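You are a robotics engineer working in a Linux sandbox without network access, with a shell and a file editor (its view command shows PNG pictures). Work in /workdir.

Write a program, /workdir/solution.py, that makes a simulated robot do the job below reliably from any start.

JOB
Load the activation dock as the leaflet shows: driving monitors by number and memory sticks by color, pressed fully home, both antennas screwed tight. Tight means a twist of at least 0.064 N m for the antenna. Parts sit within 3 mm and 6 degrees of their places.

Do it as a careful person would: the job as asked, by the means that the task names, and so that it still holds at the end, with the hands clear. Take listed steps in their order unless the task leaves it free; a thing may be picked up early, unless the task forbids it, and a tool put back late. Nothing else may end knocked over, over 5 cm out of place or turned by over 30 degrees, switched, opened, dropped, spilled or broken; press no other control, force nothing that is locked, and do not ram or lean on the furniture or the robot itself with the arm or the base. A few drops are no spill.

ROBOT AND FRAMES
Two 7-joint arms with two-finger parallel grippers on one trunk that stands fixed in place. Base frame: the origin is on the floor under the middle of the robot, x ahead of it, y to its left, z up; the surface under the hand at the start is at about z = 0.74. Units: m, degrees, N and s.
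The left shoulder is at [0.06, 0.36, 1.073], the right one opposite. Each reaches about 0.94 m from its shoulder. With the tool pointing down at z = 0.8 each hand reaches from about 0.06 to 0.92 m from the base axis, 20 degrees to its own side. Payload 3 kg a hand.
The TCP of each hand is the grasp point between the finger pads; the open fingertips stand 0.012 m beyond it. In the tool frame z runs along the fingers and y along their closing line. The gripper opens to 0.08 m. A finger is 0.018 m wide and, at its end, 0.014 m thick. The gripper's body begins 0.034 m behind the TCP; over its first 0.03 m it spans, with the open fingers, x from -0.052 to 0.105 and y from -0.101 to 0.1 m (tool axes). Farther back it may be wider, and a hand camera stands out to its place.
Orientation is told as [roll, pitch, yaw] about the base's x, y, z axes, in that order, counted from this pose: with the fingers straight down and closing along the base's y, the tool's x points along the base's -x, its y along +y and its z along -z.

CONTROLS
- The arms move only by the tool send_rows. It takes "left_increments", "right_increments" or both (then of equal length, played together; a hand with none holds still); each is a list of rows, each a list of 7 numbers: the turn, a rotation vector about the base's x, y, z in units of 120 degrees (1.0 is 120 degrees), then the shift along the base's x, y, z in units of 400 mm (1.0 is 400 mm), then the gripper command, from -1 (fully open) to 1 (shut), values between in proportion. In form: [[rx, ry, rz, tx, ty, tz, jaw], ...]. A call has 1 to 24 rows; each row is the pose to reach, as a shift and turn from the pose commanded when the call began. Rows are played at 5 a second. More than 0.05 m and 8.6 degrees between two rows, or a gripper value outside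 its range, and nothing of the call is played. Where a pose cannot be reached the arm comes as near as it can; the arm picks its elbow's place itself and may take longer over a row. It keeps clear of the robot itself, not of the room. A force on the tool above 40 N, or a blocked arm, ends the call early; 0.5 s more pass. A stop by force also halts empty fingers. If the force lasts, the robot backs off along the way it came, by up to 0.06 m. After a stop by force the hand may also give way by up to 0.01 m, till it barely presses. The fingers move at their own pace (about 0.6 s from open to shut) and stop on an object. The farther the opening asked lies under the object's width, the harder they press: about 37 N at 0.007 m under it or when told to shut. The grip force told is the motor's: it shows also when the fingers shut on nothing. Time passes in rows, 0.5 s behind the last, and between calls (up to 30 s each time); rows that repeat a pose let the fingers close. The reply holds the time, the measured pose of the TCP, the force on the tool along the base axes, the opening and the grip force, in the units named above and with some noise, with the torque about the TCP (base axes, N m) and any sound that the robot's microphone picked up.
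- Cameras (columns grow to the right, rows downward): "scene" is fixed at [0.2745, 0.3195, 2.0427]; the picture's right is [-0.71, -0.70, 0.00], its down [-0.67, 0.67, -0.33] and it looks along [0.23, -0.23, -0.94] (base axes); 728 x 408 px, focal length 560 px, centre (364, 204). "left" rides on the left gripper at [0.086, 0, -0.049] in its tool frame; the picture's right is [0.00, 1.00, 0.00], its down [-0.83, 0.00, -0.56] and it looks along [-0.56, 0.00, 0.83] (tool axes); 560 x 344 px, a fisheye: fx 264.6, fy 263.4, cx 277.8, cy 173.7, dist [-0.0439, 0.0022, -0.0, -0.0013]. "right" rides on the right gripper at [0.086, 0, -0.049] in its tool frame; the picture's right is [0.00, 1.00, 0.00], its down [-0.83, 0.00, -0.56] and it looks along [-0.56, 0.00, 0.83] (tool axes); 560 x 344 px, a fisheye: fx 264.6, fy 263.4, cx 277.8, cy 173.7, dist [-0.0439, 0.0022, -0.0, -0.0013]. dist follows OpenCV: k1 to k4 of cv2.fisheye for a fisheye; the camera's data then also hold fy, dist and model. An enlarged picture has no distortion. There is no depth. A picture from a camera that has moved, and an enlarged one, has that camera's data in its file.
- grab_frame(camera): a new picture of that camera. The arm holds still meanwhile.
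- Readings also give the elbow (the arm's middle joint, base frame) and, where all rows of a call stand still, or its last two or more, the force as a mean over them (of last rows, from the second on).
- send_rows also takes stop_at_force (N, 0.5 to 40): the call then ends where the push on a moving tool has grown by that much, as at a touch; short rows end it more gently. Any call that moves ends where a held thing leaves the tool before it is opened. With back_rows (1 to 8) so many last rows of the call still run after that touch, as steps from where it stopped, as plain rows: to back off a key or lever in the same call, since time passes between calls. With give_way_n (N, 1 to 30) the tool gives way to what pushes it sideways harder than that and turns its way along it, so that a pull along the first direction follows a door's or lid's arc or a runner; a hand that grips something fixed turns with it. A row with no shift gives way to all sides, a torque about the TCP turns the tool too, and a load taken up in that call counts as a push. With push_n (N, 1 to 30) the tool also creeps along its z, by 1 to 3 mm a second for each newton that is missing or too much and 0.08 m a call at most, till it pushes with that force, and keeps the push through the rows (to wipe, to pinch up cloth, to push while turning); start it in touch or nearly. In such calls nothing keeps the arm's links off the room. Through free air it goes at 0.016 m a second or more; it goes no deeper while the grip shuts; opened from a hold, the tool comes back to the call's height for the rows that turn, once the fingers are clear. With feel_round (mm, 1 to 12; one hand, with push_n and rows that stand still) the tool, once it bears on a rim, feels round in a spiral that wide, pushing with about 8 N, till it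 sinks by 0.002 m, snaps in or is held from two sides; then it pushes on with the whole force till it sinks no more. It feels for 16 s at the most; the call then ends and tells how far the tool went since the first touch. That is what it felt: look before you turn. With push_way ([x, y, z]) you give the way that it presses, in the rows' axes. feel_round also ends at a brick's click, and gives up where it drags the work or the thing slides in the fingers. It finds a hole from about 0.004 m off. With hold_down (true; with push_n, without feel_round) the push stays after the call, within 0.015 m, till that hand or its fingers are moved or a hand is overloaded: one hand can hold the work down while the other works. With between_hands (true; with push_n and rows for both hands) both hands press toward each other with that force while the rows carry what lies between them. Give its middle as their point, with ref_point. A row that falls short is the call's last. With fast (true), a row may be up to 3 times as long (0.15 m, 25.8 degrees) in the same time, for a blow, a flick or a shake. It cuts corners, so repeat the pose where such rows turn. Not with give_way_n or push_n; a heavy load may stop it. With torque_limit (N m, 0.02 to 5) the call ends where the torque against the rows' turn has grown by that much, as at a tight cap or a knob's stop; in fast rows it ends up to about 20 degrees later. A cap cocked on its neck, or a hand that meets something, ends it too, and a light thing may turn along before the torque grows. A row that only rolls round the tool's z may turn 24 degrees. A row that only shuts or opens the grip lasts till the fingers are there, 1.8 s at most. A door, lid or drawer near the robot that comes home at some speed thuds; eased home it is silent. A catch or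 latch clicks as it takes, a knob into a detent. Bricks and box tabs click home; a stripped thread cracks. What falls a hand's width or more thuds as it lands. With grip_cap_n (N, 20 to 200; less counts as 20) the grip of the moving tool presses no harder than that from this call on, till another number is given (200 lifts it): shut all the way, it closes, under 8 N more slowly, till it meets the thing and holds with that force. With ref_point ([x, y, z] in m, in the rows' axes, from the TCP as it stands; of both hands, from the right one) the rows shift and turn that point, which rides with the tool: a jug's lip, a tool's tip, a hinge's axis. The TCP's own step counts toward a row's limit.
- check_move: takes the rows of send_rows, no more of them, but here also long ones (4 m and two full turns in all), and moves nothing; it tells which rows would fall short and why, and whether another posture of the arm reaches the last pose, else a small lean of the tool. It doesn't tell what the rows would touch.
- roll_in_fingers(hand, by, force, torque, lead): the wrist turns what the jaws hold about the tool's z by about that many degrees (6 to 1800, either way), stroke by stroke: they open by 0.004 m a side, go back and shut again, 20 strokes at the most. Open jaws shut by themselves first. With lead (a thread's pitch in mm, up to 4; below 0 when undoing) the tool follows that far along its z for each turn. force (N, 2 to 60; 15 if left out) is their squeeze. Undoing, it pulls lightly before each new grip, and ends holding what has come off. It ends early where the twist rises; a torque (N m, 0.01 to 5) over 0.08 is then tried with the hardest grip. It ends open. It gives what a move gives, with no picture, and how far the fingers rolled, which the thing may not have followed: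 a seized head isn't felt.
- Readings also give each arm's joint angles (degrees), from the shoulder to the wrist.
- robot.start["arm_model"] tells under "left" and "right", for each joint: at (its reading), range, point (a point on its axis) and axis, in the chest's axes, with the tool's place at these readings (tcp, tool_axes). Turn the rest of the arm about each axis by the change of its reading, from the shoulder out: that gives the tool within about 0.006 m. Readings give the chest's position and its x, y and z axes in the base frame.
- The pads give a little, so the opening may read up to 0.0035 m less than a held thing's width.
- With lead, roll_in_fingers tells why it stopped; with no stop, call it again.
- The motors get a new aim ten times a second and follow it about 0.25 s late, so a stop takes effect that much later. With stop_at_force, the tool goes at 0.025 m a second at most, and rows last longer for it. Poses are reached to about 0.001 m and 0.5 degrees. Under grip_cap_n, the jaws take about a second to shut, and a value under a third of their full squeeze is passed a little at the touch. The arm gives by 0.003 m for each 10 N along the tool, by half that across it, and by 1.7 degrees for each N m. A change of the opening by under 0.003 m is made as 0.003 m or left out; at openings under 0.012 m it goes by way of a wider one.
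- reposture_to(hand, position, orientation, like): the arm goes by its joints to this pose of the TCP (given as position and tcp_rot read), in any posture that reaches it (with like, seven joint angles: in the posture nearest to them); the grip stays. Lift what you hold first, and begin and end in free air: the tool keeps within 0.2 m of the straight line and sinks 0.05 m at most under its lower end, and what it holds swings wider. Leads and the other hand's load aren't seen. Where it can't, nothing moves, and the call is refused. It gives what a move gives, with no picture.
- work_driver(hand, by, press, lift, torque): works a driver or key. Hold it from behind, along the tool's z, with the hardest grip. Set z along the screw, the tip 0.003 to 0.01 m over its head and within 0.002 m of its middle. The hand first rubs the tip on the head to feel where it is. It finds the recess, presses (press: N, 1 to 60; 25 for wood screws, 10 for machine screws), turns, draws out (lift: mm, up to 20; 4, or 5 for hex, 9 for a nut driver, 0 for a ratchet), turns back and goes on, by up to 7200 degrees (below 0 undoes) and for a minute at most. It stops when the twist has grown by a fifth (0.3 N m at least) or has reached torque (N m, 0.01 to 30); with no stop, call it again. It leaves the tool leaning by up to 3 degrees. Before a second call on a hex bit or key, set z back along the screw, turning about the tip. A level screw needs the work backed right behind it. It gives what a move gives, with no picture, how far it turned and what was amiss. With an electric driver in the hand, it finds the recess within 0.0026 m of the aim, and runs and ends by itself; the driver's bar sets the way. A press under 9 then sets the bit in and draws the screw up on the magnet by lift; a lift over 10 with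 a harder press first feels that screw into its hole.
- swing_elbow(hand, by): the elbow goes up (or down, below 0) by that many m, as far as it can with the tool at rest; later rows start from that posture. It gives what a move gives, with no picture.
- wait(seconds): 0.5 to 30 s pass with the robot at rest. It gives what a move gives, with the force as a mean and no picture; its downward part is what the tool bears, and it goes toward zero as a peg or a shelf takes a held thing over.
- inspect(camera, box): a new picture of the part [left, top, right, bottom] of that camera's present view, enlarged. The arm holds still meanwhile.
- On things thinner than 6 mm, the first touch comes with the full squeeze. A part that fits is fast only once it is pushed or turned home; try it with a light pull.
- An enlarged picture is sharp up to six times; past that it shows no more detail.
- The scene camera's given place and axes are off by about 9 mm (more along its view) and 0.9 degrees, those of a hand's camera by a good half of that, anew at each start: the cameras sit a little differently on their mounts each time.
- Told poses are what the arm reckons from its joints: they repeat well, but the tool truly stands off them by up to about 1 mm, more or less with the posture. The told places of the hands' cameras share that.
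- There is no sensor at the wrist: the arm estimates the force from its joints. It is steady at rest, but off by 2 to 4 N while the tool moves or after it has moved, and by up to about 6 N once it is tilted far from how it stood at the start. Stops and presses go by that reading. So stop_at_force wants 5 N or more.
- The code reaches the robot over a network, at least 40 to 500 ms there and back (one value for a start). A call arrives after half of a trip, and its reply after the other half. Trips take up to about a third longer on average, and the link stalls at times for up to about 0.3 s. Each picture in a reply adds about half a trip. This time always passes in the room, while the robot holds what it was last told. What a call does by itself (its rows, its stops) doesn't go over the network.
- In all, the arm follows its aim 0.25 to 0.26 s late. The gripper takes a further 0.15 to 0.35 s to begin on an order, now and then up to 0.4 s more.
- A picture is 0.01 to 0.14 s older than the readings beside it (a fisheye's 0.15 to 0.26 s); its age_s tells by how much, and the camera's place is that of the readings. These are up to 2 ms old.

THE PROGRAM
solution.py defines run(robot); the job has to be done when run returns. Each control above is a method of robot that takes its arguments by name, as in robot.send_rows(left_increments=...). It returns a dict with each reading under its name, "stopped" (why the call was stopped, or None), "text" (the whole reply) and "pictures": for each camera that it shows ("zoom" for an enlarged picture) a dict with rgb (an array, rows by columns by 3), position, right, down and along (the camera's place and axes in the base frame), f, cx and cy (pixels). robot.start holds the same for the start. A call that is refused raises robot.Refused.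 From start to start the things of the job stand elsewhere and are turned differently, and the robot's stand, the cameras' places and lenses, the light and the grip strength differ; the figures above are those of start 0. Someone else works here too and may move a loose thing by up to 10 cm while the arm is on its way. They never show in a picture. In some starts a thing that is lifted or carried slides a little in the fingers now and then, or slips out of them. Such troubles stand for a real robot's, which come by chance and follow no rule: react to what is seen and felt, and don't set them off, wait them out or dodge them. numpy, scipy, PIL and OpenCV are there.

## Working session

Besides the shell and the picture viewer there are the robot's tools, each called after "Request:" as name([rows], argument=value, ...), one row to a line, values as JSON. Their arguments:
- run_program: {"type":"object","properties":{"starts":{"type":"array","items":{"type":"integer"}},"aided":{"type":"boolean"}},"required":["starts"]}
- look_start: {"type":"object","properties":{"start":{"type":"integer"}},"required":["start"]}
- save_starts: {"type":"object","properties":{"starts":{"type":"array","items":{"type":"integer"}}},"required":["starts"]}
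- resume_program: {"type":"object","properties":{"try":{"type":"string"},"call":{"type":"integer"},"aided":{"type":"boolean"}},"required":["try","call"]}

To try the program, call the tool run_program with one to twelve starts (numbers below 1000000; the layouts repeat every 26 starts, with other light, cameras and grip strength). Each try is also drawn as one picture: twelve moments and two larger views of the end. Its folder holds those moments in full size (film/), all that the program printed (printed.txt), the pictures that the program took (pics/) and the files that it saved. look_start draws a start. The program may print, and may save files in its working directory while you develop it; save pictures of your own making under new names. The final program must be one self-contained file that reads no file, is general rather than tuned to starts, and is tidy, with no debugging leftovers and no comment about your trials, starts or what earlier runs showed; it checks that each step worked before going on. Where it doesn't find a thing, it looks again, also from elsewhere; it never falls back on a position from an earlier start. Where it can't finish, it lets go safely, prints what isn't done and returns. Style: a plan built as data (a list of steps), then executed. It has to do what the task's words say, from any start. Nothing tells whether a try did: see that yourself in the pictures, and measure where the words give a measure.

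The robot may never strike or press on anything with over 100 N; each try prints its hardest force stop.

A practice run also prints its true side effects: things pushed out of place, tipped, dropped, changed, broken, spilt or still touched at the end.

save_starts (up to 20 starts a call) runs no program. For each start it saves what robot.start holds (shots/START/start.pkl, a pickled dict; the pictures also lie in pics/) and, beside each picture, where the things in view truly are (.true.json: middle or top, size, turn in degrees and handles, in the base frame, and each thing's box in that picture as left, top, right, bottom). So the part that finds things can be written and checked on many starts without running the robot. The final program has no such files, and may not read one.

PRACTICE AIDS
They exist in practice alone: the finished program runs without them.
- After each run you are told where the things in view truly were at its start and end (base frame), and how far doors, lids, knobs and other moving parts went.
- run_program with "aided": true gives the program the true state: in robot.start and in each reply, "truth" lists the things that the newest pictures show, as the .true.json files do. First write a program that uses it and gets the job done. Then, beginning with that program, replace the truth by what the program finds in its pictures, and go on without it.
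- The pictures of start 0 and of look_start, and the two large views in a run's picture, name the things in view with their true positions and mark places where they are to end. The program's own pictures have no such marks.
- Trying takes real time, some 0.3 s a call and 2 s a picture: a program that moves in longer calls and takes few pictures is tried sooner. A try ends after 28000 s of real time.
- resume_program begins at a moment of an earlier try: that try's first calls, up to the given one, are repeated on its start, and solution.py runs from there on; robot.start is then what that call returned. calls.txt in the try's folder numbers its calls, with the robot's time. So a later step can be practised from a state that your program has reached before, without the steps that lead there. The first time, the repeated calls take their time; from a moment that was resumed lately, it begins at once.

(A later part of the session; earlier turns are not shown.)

```bash
cd /workdir; ls; wc -l src/*.py; cat mk.sh; cat trace.py; cat resume.py
```

```text
__pycache__
ba.py
body.py
cols.py
data.py
dev.py
docks.json
docks.py
dv.py
ed.py
ex.py
fake.py
fitdims.py
harness.py
kin.py
lib0.py
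mk.sh
mont.py
pc.py
pics
resume.py
runs
sh.sh
sheet.py
shots
solution.py
src
start0
state_5.pkl
t1.py
t10.py
t11.py
t12.py
t13.py
t14.py
t15.py
t16.py
t17.py
t18.py
t19.py
t2.py
t20.py
t21.py
t22.py
t23.py
t24.py
t25.py
t26.py
t3.py
t4.py
t5.py
t6.py
t7.py
t8.py
t9.py
tr.py
trace.py
v
  184 src/a_geom.py
  117 src/b_model.py
  344 src/c_vision.py
  242 src/c_vision2.py
  297 src/d_arm.py
  253 src/e_plan.py
  242 src/f_bench.py
  329 src/g_job.py
 2008 total
#!/bin/bash
# mk.sh [extra files] : library + experiments
cat src/*.py $@ > solution.py
python -m py_compile solution.py && python -m pyflakes solution.py 2>/dev/null | head


import time, re, pickle, traceback, builtins
np.set_printoptions(suppress=True, linewidth=200, precision=1)
LOGF = open("trace.txt", "w"); STATE = {}
def log(*a):
    r = STATE.get("rd", {})
    builtins.print(f"[{r.get('time_s',0):.0f} c{STATE.get('n',0)}]", *a, file=LOGF, flush=True)
def print(*a):
    log("PRINT", *a); builtins.print(*a)
def true_of(rd, frame, part):
    name = "driving monitor" if part.number else "antenna" if part.round else "memory stick"
    T = [t for t in rd.get("truth") or [] if t["name"] == name]
    if not T: return ""
    t = min(T, key=lambda t: np.linalg.norm(frame[:3, 3] - t["centre"]))
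    return f"err={(frame[:3,3]-t['centre'])/MM} tilt={angle_between(frame[:3,2],Z):.1f}/{t['tilt']}"
def brief(a):
    return f"p={a.tool[:3,3]*1000} ang={tool_angles(a.tool)} F={a.reading('ft_force')} Mz={a.reading('moment')[2]:.3f} w={a.width*1000:.1f}"
_call = Arm.call
def call(self, control, **k):
    STATE["rd"] = self.readings; STATE["n"] = STATE.get("n", 0) + 1
    r = _call(self, control, **k)
    opts = {a: b for a, b in k.items() if "increments" not in a and a != "push_way"}
    if control == "send_rows" and (opts or r["stopped"] or "heard" in r["text"] or abs(self.force[2]) > 12):
        log("     ", self.side[0], opts, brief(self), (r["stopped"] or "")[:70], re.findall(r"heard[^\n]*", r["text"]) or "")
    if control == "inspect": STATE["lens"] = r["pictures"]["zoom"]
    if control == "roll_in_fingers": log("      roll", k["by"], r.get("fingers rolled"), r.get("strokes"), r["stopped"], re.findall(r"heard[^\n]*", r["text"]) or "", brief(self))
    if control == "check_move" and "short" in r["text"]: log("     check", r["text"][:200].replace("\n", " "))
    return r
Arm.call = call
def wrap(cls, name, after):
    f = getattr(cls, name)
    def g(self, *a, **k):
        t0 = time.process_time(); r = f(self, *a, **k); log(name, after(self, r, *a, **k), "cpu%.0f" % (time.process_time() - t0)); return r
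    setattr(cls, name, g)
def dump(b):
    pickle.dump(dict(dock=b.dock, fixtures={k: f for k, (f, s) in b.fixtures.items()}, surveys=b.surveys, tight=[p.tight for p in b.parts], poses=[p.pose for p in b.parts], done=[p in b.done for p in b.parts], active=b.active and b.active.side,
        arms=[dict(white=a.white, mount=a.mount, shift=a.shift, offsets=a.offsets[-12:], opening=a.opening, lens=a.lens) for a in b.arms]), open(f"state_{STATE['n']}.pkl", "wb"))
wrap(Bench, "calibrate", lambda b, r: f"{b.dock[:3,3]*1000} {heading(b.dock[:3,0]):.1f} shift {b.arms[1].shift*1000}")
wrap(Bench, "survey", lambda b, r, *a: f"fix{len(b.fixtures)} " + " ".join(f"{p.name[-9:]}:" + ("None" if p.pose is None else f"{(p.centre*1000).round().astype(int).tolist()}l{angle_between(p.pose[:3,2],Z):.0f}") for p in b.parts if p not in b.done))
wrap(Bench, "examine", lambda b, r, p: f"{p.name} {b.active.side[0]} a={r:.2f} {p.centre*1000} {true_of(b.active.readings,p.pose,p)} misfit={np.array(misfit(p))*(1000,1000,1)}" + (dump(b) or ""))
wrap(Fitter, "choose", lambda f, t, p: f"{t.arm.side[0]} c={t.cost:.1f} w={t.width*1000:.0f}/{t.opening*1000:.0f} pick={tool_angles(t.pick)[:2]} place={tool_angles(t.place)[:2]} goal={t.goal[:3,3]*1000} at={inverse(t.grip)[:3,3]*1000}")
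_lg = Fitter.look_at_grip
def lg(self, p, t):
    g0 = t.grip; r = _lg(self, p, t); d = difference(t.grip, g0)
    pickle.dump(dict(lens=STATE["lens"], name=p.name, number=p.number, grip=g0, truth=t.arm.readings.get("truth"), width=t.arm.width, white=t.arm.white, mount=t.arm.mount, shift=t.arm.shift), open(f"grip_{STATE['n']}.pkl", "wb"))
    log(f"  grip a={r:.2f} d={d[:3]*1000} {np.degrees(d[3:])} w={t.arm.width*1000:.1f}", true_of(t.arm.readings, t.arm.tool @ t.grip, p), "nominal", true_of(t.arm.readings, t.arm.tool @ g0, p)); return r
Fitter.look_at_grip = lg
wrap(Fitter, "look_at_dock", lambda f, r, a, p: f"{(apply(r@inverse(f.bench.dock),p.home[:3,3])-p.home[:3,3])*1000}")
wrap(Arm, "ease", lambda a, r, rest: f"rest={rest} " + brief(a))
wrap(Fitter, "stroke_poses", lambda f, r, p: f"{r[0].side} {len(r[1])} {tool_angles(r[1][0])}")
_run = run
def run(robot):
    try: _run(robot)
    except Exception: log(traceback.format_exc()); raise
    log("END")

def restore(robot, run, n):
    """A bench as dumped at call n (+1) of a run."""
    st = pickle.load(open(f"/workdir/runs/{run}/state_{n}.pkl", "rb"))
    start = pickle.load(open("/workdir/shots/0/start.pkl", "rb"))
    if "lens" in st["arms"][0]: start = {**start, "pictures": {s: a.pop("lens") for s, a in zip(("left", "right"), st["arms"])}}
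    class Fake: pass
    fake = Fake(); fake.start = start
    plan = make_plan(); b = Bench(fake, [p for p, _ in plan]); b.robot = robot
    for a, d in zip(b.arms, st["arms"]): a.robot = robot; a.__dict__.update(d)
    b.dock = st["dock"]; b.active = {a.side: a for a in b.arms}.get(st["active"])
    fx = st["fixtures"]
    if not isinstance(fx, dict): fx = dict(zip(("dock", "leaflet", "left holder", "right holder"), [f for f, _ in fx]))
    b.fixtures = {k: (f, DOCK_SHAPE + DOCK_PRINT if k == "dock" else LEAFLET_SHAPE if k == "leaflet" else HOLDER_SHAPE) for k, f in fx.items()}
    b.surveys = st.get("surveys", 1)
    for p, t in zip(b.parts, st.get("tight", [])): p.tight = t
    for (p, (x, y)), f, d in zip(plan, st["poses"], st["done"]):
        p.pose = f; p.home = b.dock @ pose((x * MM, y * MM, p.seat))
        if d: b.done.add(p)
    STATE["n"] = n + 1
    b.arms[0].call("wait", seconds=0.5)
    return b, Fitter(b)
```

```bash
cd /workdir; cat src/a_geom.py src/b_model.py
```

```text
"""Load the activation dock: six driving monitors, two memory sticks, two antennas.

The hand cameras are calibrated on the dock. Every part is found by fitting its shape to
close-up pictures, and every grasp is chosen for reach and for clearance from all known things.
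Lengths are in metres, angles in degrees, poses are 4 x 4 matrices in the base frame.
"""
import itertools
from dataclasses import dataclass, replace

import cv2
import numpy as np
from scipy.spatial import ConvexHull
from scipy.spatial.transform import Rotation


class Trouble(Exception):
    """A step did not work out; it may be tried again."""


class Lost(Trouble):
    """A thing is not where it was last seen."""


class Refusal(Trouble):
    """The robot did not take a call."""


class OutOfReach(Trouble):
    """An arm could not follow its rows."""


# ---------------------------------------------------------------- geometry

MM = 0.001
X, Y, Z = np.eye(3)


def unit(v):
    return v / np.maximum(np.linalg.norm(v, axis=-1, keepdims=True), 1e-12)


def turn(axis, degrees):
    return Rotation.from_rotvec(unit(np.asarray(axis, float)) * np.radians(degrees)).as_matrix()


def pose(position=(0, 0, 0), rotation=np.eye(3)):
    result = np.eye(4)
    result[:3, :3], result[:3, 3] = rotation, position
    return result


def inverse(frame):
    return pose(-frame[:3, :3].T @ frame[:3, 3], frame[:3, :3].T)


def apply(frame, points):
    return np.asarray(points, float) @ frame[:3, :3].T + frame[:3, 3]


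def shifted(frame, shift):
    return pose(frame[:3, 3] + shift, frame[:3, :3])


def turned(frame, axis, degrees, about=None):
    """The frame turned about a base-frame axis through its origin, or through `about`."""
    about = frame[:3, 3] if about is None else about
    rotation = turn(axis, degrees)
    return pose(about + rotation @ (frame[:3, 3] - about), rotation @ frame[:3, :3])


def nudged(frame, step):
    """The frame after a small shift (step[:3]) and turn (step[3:], radians) about its origin."""
    return pose(frame[:3, 3] + step[:3], Rotation.from_rotvec(step[3:]).as_matrix() @ frame[:3, :3])


def difference(frame, reference):
    """The step that nudges `reference` onto `frame`."""
    rotation = Rotation.from_matrix(frame[:3, :3] @ reference[:3, :3].T)
    return np.r_[frame[:3, 3] - reference[:3, 3], rotation.as_rotvec()]


def gap(frame, reference):
    """Distance and angle between two poses."""
    step = difference(frame, reference)
    return np.linalg.norm(step[:3]), np.degrees(np.linalg.norm(step[3:]))


def angle_between(a, b):
    return np.degrees(np.arccos(np.clip(unit(a) @ unit(b), -1, 1)))


def heading(v):
    return np.degrees(np.arctan2(v[1], v[0]))


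def wrapped(degrees):
    return (degrees + 180) % 360 - 180


def dot(a, b):
    return (a * b).sum(axis=-1, keepdims=True)


def facing(direction):
    """A rotation whose z lies along the direction."""
    along = unit(direction)
    across = unit(np.cross(along, np.eye(3)[np.argmin(np.abs(along))]))
    return np.array([across, np.cross(along, across), along]).T


def cube(centre, half):
    return centre + np.array(half) * np.array(list(itertools.product((-1, 1), repeat=3)))


def flat_pose(x, y, z, yaw):
    return pose((x, y, z), turn(Z, yaw))


def raised(frame, height):
    """The frame lifted to at least this height."""
    return shifted(frame, max(0, height - frame[2, 3]) * Z)


class Piece:
    """A convex solid: the hull of some corners (given in mm), rounded off by a radius."""

    def __init__(self, corners, radius=0.0, colour=None):
        self.corners = np.array(corners, float) * MM
        self.radius = radius * MM
        self.colour = colour
        self.planes = np.unique(ConvexHull(self.corners).equations.round(7), axis=0)
        self.planes[:, 3] -= self.radius
        self.middle = self.corners.mean(axis=0)
        self.extremes = self.corners + self.radius * np.sign(self.corners - self.middle)
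        self.size = np.linalg.norm(self.extremes - self.middle, axis=1).max()

    def distance(self, points):
        """How far each point lies outside (a lower bound; below 0 inside)."""
        return (points @ self.planes[:, :3].T + self.planes[:, 3]).max(axis=-1)

    def surface(self, spacing):
        """Points spread over the surface."""
        low, high = self.extremes.min(axis=0), self.extremes.max(axis=0)
        axes = [np.linspace(a, b, int(np.ceil((b - a) / spacing)) + 1) for a, b in zip(low, high)]
        points = np.stack(np.meshgrid(*axes), axis=-1).reshape(-1, 3)
        heights = points @ self.planes[:, :3].T + self.planes[:, 3]
        distance = heights.max(axis=1, keepdims=True)
        points = points - distance * self.planes[heights.argmax(axis=1), :3]
        return points[np.abs(distance[:, 0]) < 0.5 * spacing]

    def crossing(self, eye, points, margin=0.0):
        """Where the rays from the eye to the points enter, in ray lengths; inf where they miss."""
        height = self.planes[:, :3] @ eye + self.planes[:, 3] - margin
        slope = (points - eye) @ self.planes[:, :3].T
        at = -height / np.where(np.abs(slope) < 1e-12, 1e-12, slope)
        enter = np.where(slope < 0, at, -np.inf).max(axis=1)
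        leave = np.where(slope >= 0, at, np.inf).min(axis=1)
        return np.where((enter < leave) & (leave > 0), enter, np.inf)

    def outline(self, eye, spacing):
        """Points along the silhouette seen from the eye, with their outward normals."""
        local = (self.corners - eye) @ facing(self.middle - eye)
        flat = (1000 * local[:, :2] / local[:, 2:]).astype(np.float32)
        ring = self.corners[cv2.convexHull(flat, returnPoints=False)[:, 0]]
        points, normals = [np.empty((0, 3))], [np.empty((0, 3))]
        for a, b in zip(ring, np.roll(ring, -1, axis=0)):
            normal = np.cross(a - eye, b - eye)
            count = int(round(np.linalg.norm(normal) / np.linalg.norm(a - eye) / spacing))
            normal = unit(normal) * np.sign(normal @ (a - self.middle))
            share = (np.arange(count)[:, None] + 0.5) / max(count, 1)
            points.append(a + share * (b - a) + self.radius * normal)
            normals.append(np.tile(normal, (count, 1)))
        return np.vstack(points), np.vstack(normals)


def block(xs, ys, zs, radius=0.0, colour=None):
    spans = [(low + radius, high - radius) for low, high in (xs, ys, zs)]
    return Piece(list(itertools.product(*spans)), radius, colour)


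def lathe(levels, colour=None, sides=16):
    """A solid of revolution about z from (z, radius) pairs."""
    angles = np.arange(sides) * 2 * np.pi / sides
    return Piece([(r * np.cos(a), r * np.sin(a), z) for z, r in levels for a in angles], 0, colour)


# ---------------------------------------------------------------- the things

TABLE = 0.74
DOCK_HEIGHT = 0.034
HOLDER_HEIGHT = 0.020
PLUG_DEPTH = 0.012

# Hue, its tolerance (degrees) and the least saturation, after balancing on the dock's white.
COLOURS = {"red": (0, 11, 0.42), "orange": (22, 11, 0.60), "yellow": (47, 11, 0.42),
           "green": (126, 28, 0.22), "blue": (220, 16, 0.28), "purple": (280, 32, 0.19),
           "pink": (336, 17, 0.34), "wood": (30, 11, 0.29), "gold": (43, 11, 0.50)}


def obd_plug():
    corners = [(side * (half - inset), y - np.sign(y) * inset, z) for side in (-1, 1)
               for half, y in ((19, -8), (15, 8)) for z, inset in ((-8, 0), (-18.7, 0), (-20, 0.9))]
    return Piece(corners, 0, "black")


@dataclass(eq=False)
class Part:
    """A thing to be fitted. Its z points up when it is home; its plug or nut is at the bottom."""

    name: str
    shape: list
    core: tuple          # opposite corners (mm) of the region that the pads should press on
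    grips: tuple         # (closing axis, width, drawback)
    seat: float          # height of its origin over the dock when it is home
    number: int = None
    round: bool = False
    pose: np.ndarray = None
    home: np.ndarray = None
    tight: bool = False
    eyes: tuple = ()     # where it has been looked at from since it was last taken

    @property
    def corners(self):
        return np.vstack([piece.extremes for piece in self.shape])

    @property
    def centre(self):
        return self.pose[:3, 3]


def monitor(number, colour):
    """x runs along its length, y towards the narrow side of the plug and the top of its number."""
    shape = [block((-23, 23), (-12, 12), (-2, 20), 3, colour),
             block((-23, 23), (-12, 12), (-8, -2), 0.7, "black"), obd_plug()]
    return Part(f"monitor {number}", shape, ((-20, -9, -6), (20, 9, 17)),
                ((Y, 0.024, 0), (X, 0.046, 0.3), (Z, 0.040, 0.6)), 0.008, number)


def stick(colour):
    shape = [block((-9.5, 9.5), (-4.5, 4.5), (-13, 25), 2, colour),
             block((-6, 6), (-2.25, 2.25), (-25, -13))]
    return Part(f"{colour} stick", shape, ((-8, -3, -11), (8, 3, 23)),
                ((Y, 0.009, 0), (X, 0.019, 0.2), (Z, 0.050, 0.6)), 0.013)


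def antenna(name):
    shape = [lathe([(-21, 6.4), (9, 6.5), (29.6, 4.7), (31, 3.4)], "black"),
             lathe([(-31, 6.1), (-21, 6.1)], "gold")]
    return Part(name, shape, ((-3, -3, -16), (3, 3, 14)), ((Y, 0.013, 0),), 0.033, round=True)


HOLDER_SHAPE = [block((-53, 53), (-90, 90), (-10, 10), 0, "wood")]

# The dock's origin is on its top face, amid the sockets; x runs right and y back.
SOCKETS = {1: (-70, 33), 2: (0, 33), 3: (70, 33), 4: (-70, -33), 5: (0, -33), 6: (70, -33)}
PORTS = {"purple": (-128, -33), "pink": (128, -33)}
STUDS = {"left": (-128, 43), "right": (128, 43)}
DOCK_SHAPE = [block((-150, 150), (-72, 68), (-34, 0))]
DOCK_SHAPE += [block((x - 12, x + 12), ys, (-34, -30), 0, "black")
               for x in (-112, 112) for ys in ((-96, -72), (68, 92))]
DOCK_SHAPE += [block((x - 5, x + 5), (y - 5, y + 5), (0, 12)) for x, y in STUDS.values()]


def rectangle(x, y, half_x, half_y):
    return [(x - half_x, y - half_y), (x + half_x, y - half_y),
            (x + half_x, y + half_y), (x - half_x, y + half_y)]


def dock_marks():
    """The dock's printed frames and its openings: (corners anticlockwise in mm, colour)."""
    marks = []
    for x, y in SOCKETS.values():
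        marks.append((rectangle(x, y, 26.1, 15.1), "white"))
        marks.append(([(x - 20.2, y - 9), (x + 20.2, y - 9), (x + 15.7, y + 9), (x - 15.7, y + 9)],
                      "black"))
    for colour, (x, y) in PORTS.items():
        marks.append((rectangle(x, y, 13, 9), colour))
    return marks


DOCK_MARKS = dock_marks()
DOCK_PRINT = [Piece([(x, y, z) for x, y in corners for z in (-1, 0)], 0, colour)
              for corners, colour in DOCK_MARKS]

# The leaflet's origin is the middle of its foot; it leans back along y.
LEAFLET_SHAPE = [Piece([(x, y, z) for x in (-210, 210) for y, z in ((0, 0), (193, 265), (193, 0))],
                       0, "white")]

# Another job's things stand to the right of the work area; the hands stay above them.
NEIGHBOUR_SHAPE = [block((385, 800), (-260, 300), (-34, 30))]

# The gripper in the tool frame. A finger's y counts outwards from its pad.
FINGER = [block((-10.3, 10.3), (0, 14.5), (-3, 12.4)),
          Piece([(x, y, z) for x in (-11, 11)
                 for y, z in ((0, -3), (14.5, -3), (26.5, -25), (26.5, -34), (0, -34))])]
PALM = [Piece([(x, y, z) for y in (-101, 101) for half, z in ((21, -34), (31, -60), (31, -100))
               for x in (-half, half)]),
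        block((-53, -20), (-20, 20), (-84, -44))]
HAND = PALM + [Piece([(x, y, z) for y in (-28, 28)
                      for x, z in ((20, -60), (78, -43), (99, -49), (112, -69), (100, -105), (20, -105))]),
               lathe([(-270, 62), (-130, 58), (-100, 46)], sides=8)]
```

```bash
cd /workdir; cat src/c_vision.py
```

```text
# ---------------------------------------------------------------- pictures

# The told place of a hand camera in the tool frame (x right, y down, z along the view).
CAMERA = pose((0.086, 0, -0.0493), turn(Y, -34.23) @ turn(Z, 90))


def ramp(value, low, high):
    return np.clip((value - low) / (high - low), 0, 1)


def likeness(rgb, colour):
    """From 0 to 1, how well white-balanced pixels match a named colour."""
    shape = rgb.shape[:-1]
    hsv = cv2.cvtColor(np.ascontiguousarray(rgb, np.float32).reshape(-1, 1, 3), cv2.COLOR_RGB2HSV)
    hue, saturation, value = (hsv[:, 0, channel].reshape(shape) for channel in range(3))
    if colour == "black":
        return ramp(value, 0.62, 0.22)
    if colour == "white":
        return ramp(rgb.min(axis=-1), 0.40, 1.0) * ramp(saturation, 0.30, 0.10)
    wanted, slack, least = COLOURS[colour]
    match = ramp(np.abs(wrapped(hue - wanted)), slack + 5, slack - 5) * ramp(value, 0.10, 0.22)
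    match *= ramp(saturation, least - 0.12, least + 0.12)
    return match * ramp(saturation, 0.68, 0.56) if colour == "wood" else match


class View:
    """A white-balanced picture and the camera that took it."""

    def __init__(self, picture, opening=0.0):
        self.lens, self.opening = picture, opening
        axes = np.array([picture["right"], picture["down"], picture["along"]], float).T
        self.told = pose(picture["position"], Rotation.from_matrix(axes).as_matrix())
        self.raw = cv2.GaussianBlur(picture["rgb"].astype(np.float32), (0, 0), 0.8)
        self.adjust(180.0, np.eye(4))

    def adjust(self, white, mount, shift=np.zeros(3)):
        """Sets the white balance, the camera's error on its mount and the arm's own error."""
        self.image = self.raw / np.float32(white)
        self.tool = shifted(self.told, shift) @ inverse(CAMERA)
        self.camera = shifted(self.told, shift) @ mount
        self.eye = self.camera[:3, 3]

    def pixels(self, points):
        return project(self.lens, apply(inverse(self.camera), points))

    def shows(self, points, border=2):
        height, width = self.image.shape[:2]
        pixels = self.pixels(points)
        inside = ((pixels >= border) & (pixels < (width - border, height - border))).all(axis=-1)
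        if self.lens.get("model") == "fisheye":
            inside &= np.linalg.norm(pixels - (width / 2, height / 2), axis=-1) < 0.48 * width
        return inside

    def colours(self, points):
        """The colours seen towards an (m, n, 3) array of points."""
        pixels = self.pixels(points).astype(np.float32)
        return cv2.remap(self.image, pixels, None, cv2.INTER_LINEAR, borderMode=cv2.BORDER_REPLICATE)

    def pixel_size(self, point):
        return np.linalg.norm(point - self.eye) / self.lens["f"]


def project(lens, local):
    """Pixels of points given in the camera's own frame."""
    if lens.get("model") == "fisheye":
        radius = np.maximum(np.hypot(local[..., 0], local[..., 1]), 1e-9)
        theta = np.arctan2(radius, local[..., 2])
        bent = theta * (1 + sum(k * np.minimum(theta, 1.3) ** (2 * i + 2)
                                for i, k in enumerate(lens["dist"])))
        flat = local[..., :2] * (bent / radius)[..., None]
    else:
        flat = local[..., :2] / np.maximum(local[..., 2:], 1e-3)
    return flat * (lens["f"], lens.get("fy", lens["f"])) + (lens["cx"], lens["cy"])


def plane_grid(frame, half_x, half_y, spacing):
    """Points of the frame's xy plane, laid out like a picture with x to the right and y up."""
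    xs = np.arange(-round(half_x / spacing), round(half_x / spacing) + 1) * spacing
    ys = np.arange(round(half_y / spacing), -round(half_y / spacing) - 1, -1) * spacing
    return apply(frame, np.stack(np.broadcast_arrays(xs[None, :], ys[:, None], 0.0), axis=-1))


def own_hand(view):
    """The parts of the gripper that stand in a hand camera's view."""
    fingers = [view.tool @ pose(rotation=turn(Z, yaw)) @ pose(view.opening / 2 * Y) for yaw in (0, 180)]
    return [(view.tool, PALM)] + [(frame, FINGER) for frame in fingers]


def hidden(eye, points, bodies, margin=0.0):
    """Which points lie behind one of the bodies, each a (pose, pieces) pair."""
    mask = np.zeros(len(points), bool)
    rays = unit(points - eye)
    for frame, pieces in bodies:
        back = inverse(frame)
        for piece in pieces:
            towards = apply(frame, piece.middle) - eye
            near = rays @ towards > np.sqrt(max(0, towards @ towards - (piece.size + 2 * margin) ** 2))
            if near.any():
                mask[near] |= piece.crossing(apply(back, eye), apply(back, points[near]), margin) < 1
    return mask


def telling(view, points, colour, bodies, margin=1 * MM):
    """Which points the view shows, neither behind a known thing nor before one of that colour."""
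    alike = [(frame, [piece for piece in pieces if piece.colour == colour]) for frame, pieces in bodies]
    seen = view.shows(points)
    seen[seen] = ~hidden(view.eye, points[seen], [*own_hand(view), *bodies], margin)
    seen[seen] = ~hidden(view.eye, 3 * points[seen] - 2 * view.eye, alike, 2 * margin)
    return seen


# ---------------------------------------------------------------- fitting shapes to edges

def silhouette(pieces, spacing=1.2 * MM):
    """An edge model: for an eye in the thing's frame, it yields (points, normals, colour)."""
    def edges(eye):
        for piece in pieces:
            if piece.colour is None:
                continue
            points, normals = piece.outline(eye, spacing)
            keep = np.ones(len(points), bool)
            for other in pieces:
                if other is not piece:
                    at = other.crossing(eye, points + 0.4 * MM * normals)
                    keep &= np.isinf(at) if other.colour == piece.colour else at > 1
            yield points[keep], normals[keep], piece.colour
    return edges


def printed(marks, spacing=2.5 * MM, corner=2 * MM):
    """An edge model of flat polygons in the thing's xy plane."""
    samples = {}
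    for corners, colour in marks:
        corners = np.c_[np.array(corners, float) * MM, np.zeros(len(corners))]
        for a, b in zip(corners, np.roll(corners, -1, axis=0)):
            length, way = np.linalg.norm(b - a), unit(b - a)
            along = np.linspace(corner, length - corner, max(2, int(length / spacing)))
            samples.setdefault(colour, []).extend((a + s * way, way) for s in along)
    samples = {colour: np.array(pairs) for colour, pairs in samples.items()}

    def edges(eye):
        for colour, pairs in samples.items():
            points, ways = pairs[:, 0], pairs[:, 1]
            yield points, unit(np.cross(ways, eye - points)), colour
    return edges


DOCK_EDGES = printed(DOCK_MARKS)


def pad_edges(eye):
    """An edge model of the dark pads of the open fingers, in the tool frame."""
    points, normals = [], []
    for side in (-1, 1):
        for a, b, outward in (((10.55, 42, 8.06), (10.55, 47, 8.06), Z),
                              ((10.55, 48.14, 8.06), (10.75, 48.08, -7.25), Y),
                              ((10.75, 46.73, -7.25), (-5.6, 46.73, -7.25), Y),
                              ((-5.6, 42, -7.25), (-5.6, 45.7, -7.25), -Z)):
            a, b, outward = (np.array(v) * (MM, side * MM, MM) for v in (a, b, outward))
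            normal = unit(np.cross(a - eye, b - eye))
            points.extend(np.linspace(a, b, 14)[1:-1])
            normals.extend([normal * np.sign(normal @ outward)] * 12)
    yield np.array(points), np.array(normals), "black"


def measure_edges(view, model, frame, reach, bodies=()):
    """Looks across the model's edges for where each colour ends.

    Returns the points and normals, how far out the edge was seen, and how clearly.
    """
    found = [np.empty((0, 8))]
    for points, normals, colour in model(apply(inverse(frame), view.eye)):
        points, normals = apply(frame, points), normals @ frame[:3, :3].T
        keep = view.shows(points + reach * normals) & view.shows(points - reach * normals)
        if model is not pad_edges:
            keep &= telling(view, points, colour, bodies, np.clip(reach, 0.8 * MM, 1.5 * MM))
        points, normals = points[keep], normals[keep]
        if not len(points):
            continue
        step = max(0.7 * view.pixel_size(points.mean(axis=0)), reach / 20)
        count = int(np.ceil(reach / step)) + 4
        offsets = np.arange(-count, count + 1) * step
        strip = points[:, None] + offsets[None, :, None] * normals[:, None]
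        aside = 1.5 * step * unit(np.cross(normals, points - view.eye))[:, None]
        profile = sum(view.colours(strip + k * aside) for k in (-1, 0, 1)) / 3
        drop = cv2.filter2D(likeness(profile, colour).astype(np.float32), -1,
                            np.float32([[1, 2.2, 2, 0, -2, -2.2, -1]]) / 5.2)
        peak = 4 + (drop * (1 - 0.4 * (offsets / offsets[-1]) ** 2))[:, 4:-4].argmax(axis=1)
        index = np.arange(len(peak))
        window = profile[index[:, None], peak[:, None] + np.arange(-4, 5)]
        contrast = unit(window[:, 0] - window[:, -1])
        slope = np.maximum(-(np.diff(window, axis=1) * contrast[:, None]).sum(axis=2), 1e-6) ** 2
        fine = slope @ np.arange(-3.5, 4) / slope.sum(axis=1)
        found.append(np.c_[points, normals, offsets[peak] + fine * step,
                           ramp(drop[index, peak], 0.03, 0.18)])
    found = np.vstack(found)
    return found[:, :3], found[:, 3:6], found[:, 6], found[:, 7]


def robust_step(jacobian, offsets, weights, scale, stiffness, pull):
    """Least squares that shrugs off stray edges, with springs that pull the step towards `pull`."""
    step = np.zeros(jacobian.shape[1])
    for softness in (4, 2, 1, 1, 1):
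        trust = weights / (1 + ((jacobian @ step - offsets) / (softness * scale)) ** 2) ** 2
        normal = jacobian.T @ (jacobian * trust[:, None]) + stiffness
        step = np.linalg.solve(normal, jacobian.T @ (trust * offsets) + stiffness @ pull)
    return step


def springs(firmness, axes=np.eye(3)):
    """Stiffness against three shifts and three turns along the given axes.

    A firmness of 1 holds as one edge point would (for turns, one that is 20 mm out).
    """
    rotation = np.kron(np.eye(2), axes)
    return rotation @ np.diag(np.array(firmness) * np.repeat([1, 0.02 ** 2], 3)) @ rotation.T


FREE, FIXED = 0.02, 1e5
ON_A_LEVEL = springs([FREE, FREE, FIXED, FIXED, FIXED, FREE])
PLUMB = springs([FREE, FREE, FREE, FIXED, FIXED, FREE])
ANY_WAY = springs([FREE] * 6)


def fit(views, model, start, stiffness, reaches=(4, 2.5, 1.2, 0.7), bodies=()):
    """Fits a pose to the edges in the views; returns it and the share of edges that agree."""
    frame, agreement = start, 0.0
    for reach in np.array(reaches) * MM:
        measured = [measure_edges(view, model, frame, reach, bodies) for view in views]
        points, normals, offsets, weights = (np.concatenate(part) for part in zip(*measured))
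        if len(points) < 10:
            return start, 0.0
        jacobian = np.c_[normals, np.cross(points - frame[:3, 3], normals)]
        step = robust_step(jacobian, offsets, weights, 0.3 * reach, stiffness,
                           difference(start, frame))
        frame = nudged(frame, step)
        agreement = np.mean(weights * (np.abs(jacobian @ step - offsets) < 0.5 * reach))
    return frame, agreement


# ---------------------------------------------------------------- the dock

def match_pattern(image, grid, pattern, half_sizes, yaws):
    """Slides and turns a pattern (1 mm a pixel, origin in the middle) over a picture of a plane.

    Returns the best correlation and the pattern's pose there.
    """
    spacing = np.linalg.norm(grid[0, 1] - grid[0, 0])
    image = np.float32(image + 0.3 * (np.indices(image.shape).sum(axis=0) % 2))
    pattern = cv2.GaussianBlur(pattern, (0, 0), 0.8 * spacing / MM)
    best = (-1, None)
    for yaw in yaws:
        local = plane_grid(flat_pose(0, 0, 0, -yaw), *half_sizes, spacing)[..., :2] / MM
        template = cv2.remap(pattern, np.float32(local * (1, -1) + len(pattern) // 2), None,
                             cv2.INTER_LINEAR, borderMode=cv2.BORDER_REPLICATE)
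        _, score, _, (column, row) = cv2.minMaxLoc(
            cv2.matchTemplate(image, template, cv2.TM_CCOEFF_NORMED))
        if score > best[0]:
            middle = grid[row + template.shape[0] // 2, column + template.shape[1] // 2]
            best = score, flat_pose(*middle, yaw + heading(grid[0, 1] - grid[0, 0]))
    return best


def drawn(polygons, background, size=441):
    """A pattern from (corners in mm, value) pairs."""
    pattern = np.full((size, size), background, np.float32)
    for corners, value in polygons:
        cv2.fillConvexPoly(pattern, np.int32(np.round(np.array(corners) * (1, -1) + size // 2)), value)
    return pattern


def spot_dock(views):
    """The dock's rough pose by its pattern of sockets, and the view that shows it best."""
    grid = plane_grid(flat_pose(0.7, 0, TABLE + DOCK_HEIGHT, -90), 0.5, 0.35, 3 * MM)
    pattern = drawn([(corners, float(colour == "white")) for corners, colour in DOCK_MARKS[:12]], 0.5)
    matches = [(*match_pattern(view.colours(grid).mean(axis=2), grid, pattern, (0.111, 0.066),
                               range(-40, 41, 2)), view) for view in views]
    score, dock, view = max(matches, key=lambda match: match[0])
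    if score < 0.5:
        raise Trouble("the dock is not in view")
    return dock, view


def dock_white(view, dock):
    """The raw colour of the white socket frames."""
    spots = [[(x + dx, y + dy, 0) for dx in (-18, -6, 6, 18) for dy in (-12, 12)]
             for x, y in SOCKETS.values()]
    pixels = view.pixels(apply(dock, np.array(spots) * MM)).astype(np.float32)
    return np.median(cv2.remap(view.raw, pixels, None, cv2.INTER_LINEAR).reshape(-1, 3), axis=0)


def fit_mount(dock_views, pad_view, dock, mount, white):
    """Fits the camera's mount and the dock's pose together; also gives the share that agrees."""
    stiffness = np.zeros((12, 12))
    stiffness[:6, :6] = springs([FREE, FREE, 100, 1e4, 1e4, FREE])
    stiffness[6:, 6:] = ANY_WAY
    for reach in np.array([8, 6, 4, 2.5, 1.5, 1.2]) * MM:
        rows = []
        for view in (pad_view, *dock_views):
            view.adjust(white, mount)
            on_dock = view is not pad_view
            points, normals, offsets, weights = (
                measure_edges(view, DOCK_EDGES, dock, reach) if on_dock
                else measure_edges(view, pad_edges, view.tool, reach / 2))
            axes = view.camera[:3, :3]
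            rows.append(np.c_[on_dock * np.c_[normals, np.cross(points - dock[:3, 3], normals)],
                              -normals @ axes, -np.cross(points - view.eye, normals) @ axes,
                              offsets, weights * (1 if on_dock else 10)])
        stacked = np.vstack(rows)
        level = flat_pose(*dock[:2, 3], TABLE + DOCK_HEIGHT, heading(dock[:3, 0]))
        step = robust_step(stacked[:, :12], stacked[:, 12], stacked[:, 13], 0.35 * reach, stiffness,
                           np.r_[difference(level, dock), np.zeros(6)])
        dock, mount = nudged(dock, step[:6]), mount @ nudged(np.eye(4), step[6:])
    shares = [np.average(np.abs(part[:, :12] @ step - part[:, 12]) < 0.6 * MM, weights=part[:, 13] + 0.1)
              if len(part) else 0 for part in rows]
    return dock, mount, (np.mean(shares) + min(shares)) / 2


def calibrate(dock_views, pad_view):
    """The dock's pose, the camera's true mount and its white, by the first guess that works out."""
    rough, clearest = spot_dock(dock_views)
    slide = springs([FREE, FREE, 3, 300, 300, FREE])
    rough, _ = fit([clearest], DOCK_EDGES, rough, slide, (6, 3, 2))
    white = dock_white(clearest, rough)
    pad_view.adjust(white, np.eye(4))
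    pads, _ = fit([pad_view], pad_edges, pad_view.tool, springs([FREE] * 3 + [30] * 3),
                  (12, 8, 5, 3, 1.5))
    guesses = [inverse(pad_view.told) @ pad_view.tool @ inverse(pads) @ pad_view.told, np.eye(4)]
    guesses += [pose(shift) for shift in (*np.eye(3) * 0.007, *np.eye(3) * -0.007, *cube(0, [0.006] * 3))]
    best = (None, None, 0)
    for mount in guesses:
        clearest.adjust(white, mount)
        seen = clearest.camera @ inverse(clearest.told) @ rough
        drop = (seen[2, 3] - TABLE - DOCK_HEIGHT) / (clearest.eye[2] - seen[2, 3])
        spot = seen[:3, 3] + drop * (seen[:3, 3] - clearest.eye)
        found = fit_mount(dock_views, pad_view, flat_pose(*spot, heading(seen[:3, 0])), mount, white)
        best = max(best, found, key=lambda result: result[2])
        if best[2] > 0.85:
            break
    if best[2] < 0.72:
        raise Trouble("a hand camera could not be set by the dock")
    return *best[:2], white
```

```bash
cd /workdir; cat src/c_vision2.py
```

```text
# ---------------------------------------------------------------- finding things

def blend(views, points, colour, bodies):
    """How well an (m, n, 3) array of points matches the colour, averaged over the views."""
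    total, count = 0.0, 0.2 * len(views)
    for view in views:
        seen = telling(view, points, colour, bodies)
        total, count = total + seen * likeness(view.colours(points), colour), count + seen
    return np.float32(1.2 * total / count)


def spot_leaflet(views, dock):
    """The leaflet's pose, by the bright edge along its foot."""
    grid = plane_grid(dock @ pose((0, 0.21, -DOCK_HEIGHT)), 0.45, 0.13, 3 * MM)
    image = blend(views, grid, "white", [(dock, DOCK_SHAPE)])
    edge = ramp(cv2.filter2D(image, -1, np.float32([[1], [0], [0], [0], [-1]])), 0.03, 0.15)
    score, leaflet = match_pattern(edge, grid, drawn([(rectangle(0, 0, 210, 5), 1.0)], 0, 521),
                                   (0.235, 0.018), range(-24, 25))
    if score < 0.5:
        return None
    sheet = plane_grid(leaflet @ pose((0, 0.035, 0.048), turn(X, 54)), 0.33, 0.045, 3 * MM)
    rise = np.gradient(np.median(blend(views, sheet, "white", [(dock, DOCK_SHAPE)]), axis=0))
    return leaflet @ pose((np.argmax(rise[:-140] - rise[140:]) - 40) * 3 * MM * X)


def spot_holder(views, dock, sign):
    """The pose of the wooden holder to the left (sign 1) or right of the dock."""
    grid = plane_grid(dock @ pose((-0.26 * sign, 0, HOLDER_HEIGHT - DOCK_HEIGHT)), 0.25, 0.30, 4 * MM)
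    solid = [(dock, DOCK_SHAPE)]
    score, holder = match_pattern(blend(views, grid, "wood", solid), grid,
                                  drawn([(rectangle(0, 0, 53, 90), 1.0)], 0), (0.07, 0.107),
                                  range(-90, 90, 3))
    if score < 0.5:
        return None
    return fit(views, silhouette(HOLDER_SHAPE, 4 * MM), shifted(holder, -HOLDER_HEIGHT / 2 * Z),
               ON_A_LEVEL, (8, 5, 3), solid)[0]


def inside(points, bodies, margin=0.0):
    """Which points lie in one of the bodies, or within the margin of it."""
    mask = np.zeros(points.shape[:-1], bool)
    for frame, pieces in bodies:
        local = apply(inverse(frame), points)
        for piece in pieces:
            near = np.linalg.norm(local - piece.middle, axis=-1) < piece.size + 2 * margin
            mask[near] |= piece.distance(local[near]) < margin
    return mask


def likely_places(views, dock, colour, bodies, count):
    """Where over the table all views show a small lump of the colour, likeliest first."""
    grid = np.array([plane_grid(dock @ pose((0.02, -0.01, level * MM - DOCK_HEIGHT)), 0.38, 0.25, 5 * MM)
                     for level in (6, 16, 28, 40, 52, 64)])
    levels = [blend(views, level, colour, bodies) for level in grid]
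    share = np.array([cv2.morphologyEx(level, cv2.MORPH_TOPHAT, np.ones((13, 13))) for level in levels])
    if colour == "black":
        share = np.array([cv2.morphologyEx(level, cv2.MORPH_TOPHAT, np.ones((6, 6))) for level in share])
    share *= ~inside(grid, bodies, 3 * MM)
    for _ in range(count):
        best = np.unravel_index(share.argmax(), share.shape)
        if share[best] < 0.15:
            return
        yield grid[best]
        share[np.linalg.norm((grid - grid[best])[..., :2], axis=-1) < 0.035] = 0


def centre_of(views, rough, colour, bodies):
    """The middle of the coloured lump next to a rough place."""
    steps = np.arange(-10, 11) * 3 * MM
    points = rough + np.stack(np.meshgrid(steps, steps, steps), axis=-1).reshape(21, -1, 3)
    share = blend(views, points, colour, bodies)
    share *= (points[..., 2] > TABLE) & ~inside(points, bodies)
    weights = np.maximum(share - 0.7 * share.max(), 0) + 1e-9
    return np.average(points.reshape(-1, 3), axis=0, weights=weights.ravel())


class Patch:
    """The piece of a view round a point, for scoring filled silhouettes."""

    HALF, SPACING = 30, 1.6 * MM

    def __init__(self, view, centre, pieces, bodies):
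        self.camera = pose(view.eye, facing(centre - view.eye))
        self.focal = np.linalg.norm(centre - view.eye) / self.SPACING
        self.pieces = pieces
        half = self.HALF * self.SPACING
        grid = plane_grid(pose(centre, self.camera[:3, :3]), half, half, self.SPACING)[::-1]
        nearer = grid + 0.02 * unit(view.eye - grid)
        gains = [np.zeros(grid.shape[:2])] * (len(pieces) + 1)
        for index, piece in enumerate(pieces):
            if piece.colour:
                match = np.float32(likeness(view.colours(grid), piece.colour))
                if piece.colour != "black":
                    match = cv2.morphologyEx(match, cv2.MORPH_CLOSE, np.ones((5, 5)))
                gains[index + 1] = telling(view, nearer, piece.colour, bodies) * (match - 0.4)
        self.gains = np.array(gains)
        self.worth = np.mean(self.gains[1, 15:-15, 15:-15] != 0) ** 3 / self.focal

    def scores(self, frames, floor):
        """For each pose, how far the pixels of its silhouette above the floor bear it out."""
        pixels = []
        for piece in self.pieces:
            corners = np.einsum("nij,kj->nki", frames[:, :3, :3], piece.extremes) + frames[:, None, :3, 3]
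            corners[..., 2] = np.maximum(corners[..., 2], floor)
            local = apply(inverse(self.camera), corners)
            pixels.append(np.int32(16 * (local[..., :2] / local[..., 2:] * self.focal + self.HALF)))
        eye_heights = ((self.camera[:3, 3] - frames[:, :3, 3]) * frames[:, :3, 2]).sum(axis=1)
        spans = np.array([(p.extremes[:, 2].min(), p.extremes[:, 2].max()) for p in self.pieces])
        result = np.zeros(len(frames))
        for number, height in enumerate(eye_heights):
            labels = np.zeros(self.gains.shape[1:], np.uint8)
            for index in np.argsort(-np.abs(spans - height).sum(axis=1)):
                cv2.fillConvexPoly(labels, cv2.convexHull(pixels[index][number]), int(index) + 1, shift=4)
            result[number] = np.take_along_axis(self.gains, labels[None], 0).sum()
        return result


def attitudes(round_part):
    """Rotations that cover every way a part may lie; its half turn is left open."""
    for lean in (0, 30, 60, 90, 120, 150, 180):
        for azimuth in range(0, 360 if 0 < lean < 180 else 180, 20):
            for spin in range(0, 180 if 0 < lean < 180 and not round_part else 1, 30):
                yield turn(Z, azimuth) @ turn(X, lean) @ turn(Z, spin)


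def squared(frame, round_part, within):
    """The frame with its steepest axis set plumb (a round part's axis: plumb or level), if near."""
    axis = frame[:3, 2] if round_part else frame[:3, np.abs(frame[2, :3]).argmax()]
    aim = unit(axis * (1, 1, 0)) if round_part and abs(axis[2]) < 0.7 else Z * np.sign(axis[2])
    off = angle_between(axis, aim)
    return turned(frame, np.cross(axis, aim), off) if off < within else frame


def refine(views, start, part, bodies):
    """A part's pose fitted to close views, resting squarely if the edges allow; and the agreement."""
    reaches = (5, 4, 3, 2, 1.2, 0.8)
    free, agreement = fit(views, silhouette(part.shape), start, ANY_WAY, reaches, bodies)
    square = fit(views, silhouette(part.shape), squared(free, part.round, 20), PLUMB, reaches, bodies)
    slight = gap(square[0], free)[1] < 12
    return square if square[1] > agreement - (0.2 if slight else 0.06) else (free, agreement)


def search(views, rough, part, bodies):
    """The pose of a part near a rough place, with the share of its edges that agree."""
    shape, round_part = part.shape, part.round
    centre = centre_of(views, rough, shape[0].colour, bodies)
    column = np.array([(*centre[:2], z) for z in np.arange(TABLE, centre[2], MM)] + [(*centre[:2], TABLE)])
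    floor = max([TABLE, *column[inside(column, bodies), 2]])
    patches = sorted((Patch(view, centre, shape, bodies) for view in views), key=lambda p: -p.worth)[:5]

    def scores(frames):
        return sum(patch.scores(np.array(frames), floor) for patch in patches)

    frames = [pose(centre - rotation @ shape[0].middle, rotation) for rotation in attitudes(round_part)]
    ranked = [frames[index] for index in np.argsort(-scores(frames))]
    seeds = [next(frame for frame in ranked if frame[2, 2] > 0.99)]
    for frame in ranked:
        if len(seeds) < 5 and all(angle_between(frame[:3, 2], seed[:3, 2]) > 45 for seed in seeds):
            seeds.append(frame)
    found = []
    for frame in seeds:
        for size in (4, 4, 4, 2, 2):
            steps = np.diag([MM] * 3 + [0.04] * 3) * size
            tries = [frame] + [nudged(frame, step) for step in (*steps, *-steps)]
            frame = tries[scores(tries).argmax()]
        for start, stiffness in ((frame, ANY_WAY), (squared(frame, round_part, 25), PLUMB)):
            fitted, agreement = fit(views, silhouette(shape), start, stiffness, (4, 3, 2, 1.5), bodies)
            found.append((scores([fitted])[0], agreement, fitted))
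    best = max(1, *(area for area, _, _ in found))
    _, agreement, frame = max(found, key=lambda entry: entry[0] / best + entry[1])
    return frame, agreement


# The centre lines of the printed digits, in mm on a monitor's top face.
DIGITS = {
    1: [(-4, 4.2), (0.3, 6.8), (0.3, -6.5), (-4, -6.5), (4.3, -6.5)],
    2: [(-4, 3.6), (-2.8, 6), (-0.2, 6.8), (2.6, 5.8), (3.5, 3.2), (2, 0.5), (-2.5, -3.3),
        (-4, -6.4), (4, -6.4)],
    3: [(-4, 4.2), (-2.5, 6.3), (0, 6.8), (2.6, 5.8), (3.3, 3.4), (2, 0.9), (-0.8, 0.2),
        (2.4, -0.5), (3.8, -3.2), (2.7, -5.9), (0, -6.7), (-2.8, -6), (-4.2, -3.8)],
    4: [(4.8, -3.4), (-4.6, -3.4), (1.6, 6.6), (2.4, 6.6), (2.4, -6.6)],
    5: [(3.8, 6.6), (-3.2, 6.6), (-3.7, 0.3), (-1.5, 1.6), (0.7, 1.8), (3.2, 0.4), (3.9, -2.5),
        (2.8, -5.6), (0, -6.7), (-2.6, -6), (-4, -4)],
    6: [(3.4, 4.8), (2.2, 6.4), (0, 6.8), (-2.6, 5.3), (-3.8, 1), (-3.6, -3.2), (-2.3, -5.9),
        (0.2, -6.7), (2.8, -5.6), (3.8, -2.6), (2.9, 0.4), (0.5, 1.4), (-1.8, 0.7), (-3.6, -1.5)],
}


def read_number(views, frame):
    """The number on an upright monitor (None if unclear), and its pose with the number upright."""
    readings = []
    for view, half_turn in itertools.product(views, (0, 180)):
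        candidate = frame @ pose(rotation=turn(Z, half_turn))
        rgb = view.colours(plane_grid(candidate @ pose(0.02 * Z), 0.0105, 0.0115, 0.25 * MM))
        ink = np.float32(np.linalg.norm(rgb - np.median(rgb, axis=(0, 1)), axis=-1))
        for number, line in DIGITS.items():
            template = np.zeros((73, 61), np.float32)
            cv2.polylines(template, [np.int32(np.round(np.array(line) * (4, -4) + (30, 36)))], False, 1, 10)
            score = cv2.matchTemplate(ink, cv2.GaussianBlur(template, (0, 0), 1), cv2.TM_CCOEFF_NORMED)
            readings.append((score.max(), number, candidate))
    score, number, candidate = max(readings, key=lambda reading: reading[0])
    return (number if score > 0.72 else None), candidate


def plug_clarity(view, frame, part, bodies):
    """How clearly the outline of a stick's metal plug shows, whatever lies behind it."""
    body, plug = part.shape
    eye = apply(inverse(frame), view.eye)
    points, normals = plug.outline(eye, 0.8 * MM)
    clear = np.isinf(body.crossing(eye, points, 1.5 * MM))
    points, normals = apply(frame, points[clear]), normals[clear] @ frame[:3, :3].T
    seen = view.shows(points) & ~hidden(view.eye, points, [*own_hand(view), *bodies])
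    if seen.sum() < 10:
        return 0.0
    strip = points[seen, None] + np.arange(-5, 6)[None, :, None] * 0.4 * MM * normals[seen, None]
    profile = np.log(view.colours(strip) + 0.05)
    return np.percentile(np.linalg.norm(profile[:, 3:] - profile[:, :-3], axis=2).max(axis=1), 30)


def plug_end(views, frame, part, bodies):
    """A stick's pose with its plug at the right end; the coloured body alone does not tell."""
    flipped = turned(frame, frame[:3, 0], 180, apply(frame, part.shape[0].middle))
    low, high = sorted((frame, flipped), key=lambda candidate: -candidate[2, 2])
    if low[2, 2] > 0.9:
        return low
    clarity = [sum(plug_clarity(view, end, part, bodies) for view in views) for end in (low, high)]
    return high if clarity[1] > clarity[0] else low


def is_still_there(views, part, bodies):
    """Whether wide views bear out the pose that a part was last known to have."""
    if part.pose is None:
        return False
    frame, agreement = fit(views, silhouette(part.shape[:1]), part.pose, ON_A_LEVEL, (3, 2, 1.5), bodies)
    return agreement > 0.33 and gap(frame, part.pose)[0] < 3 * MM


def is_buried(frame, part, bodies):
    """Whether a pose would put the middle of the part inside another thing."""
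    return inside(apply(frame, [part.shape[0].middle]), bodies, -MM)[0]
```

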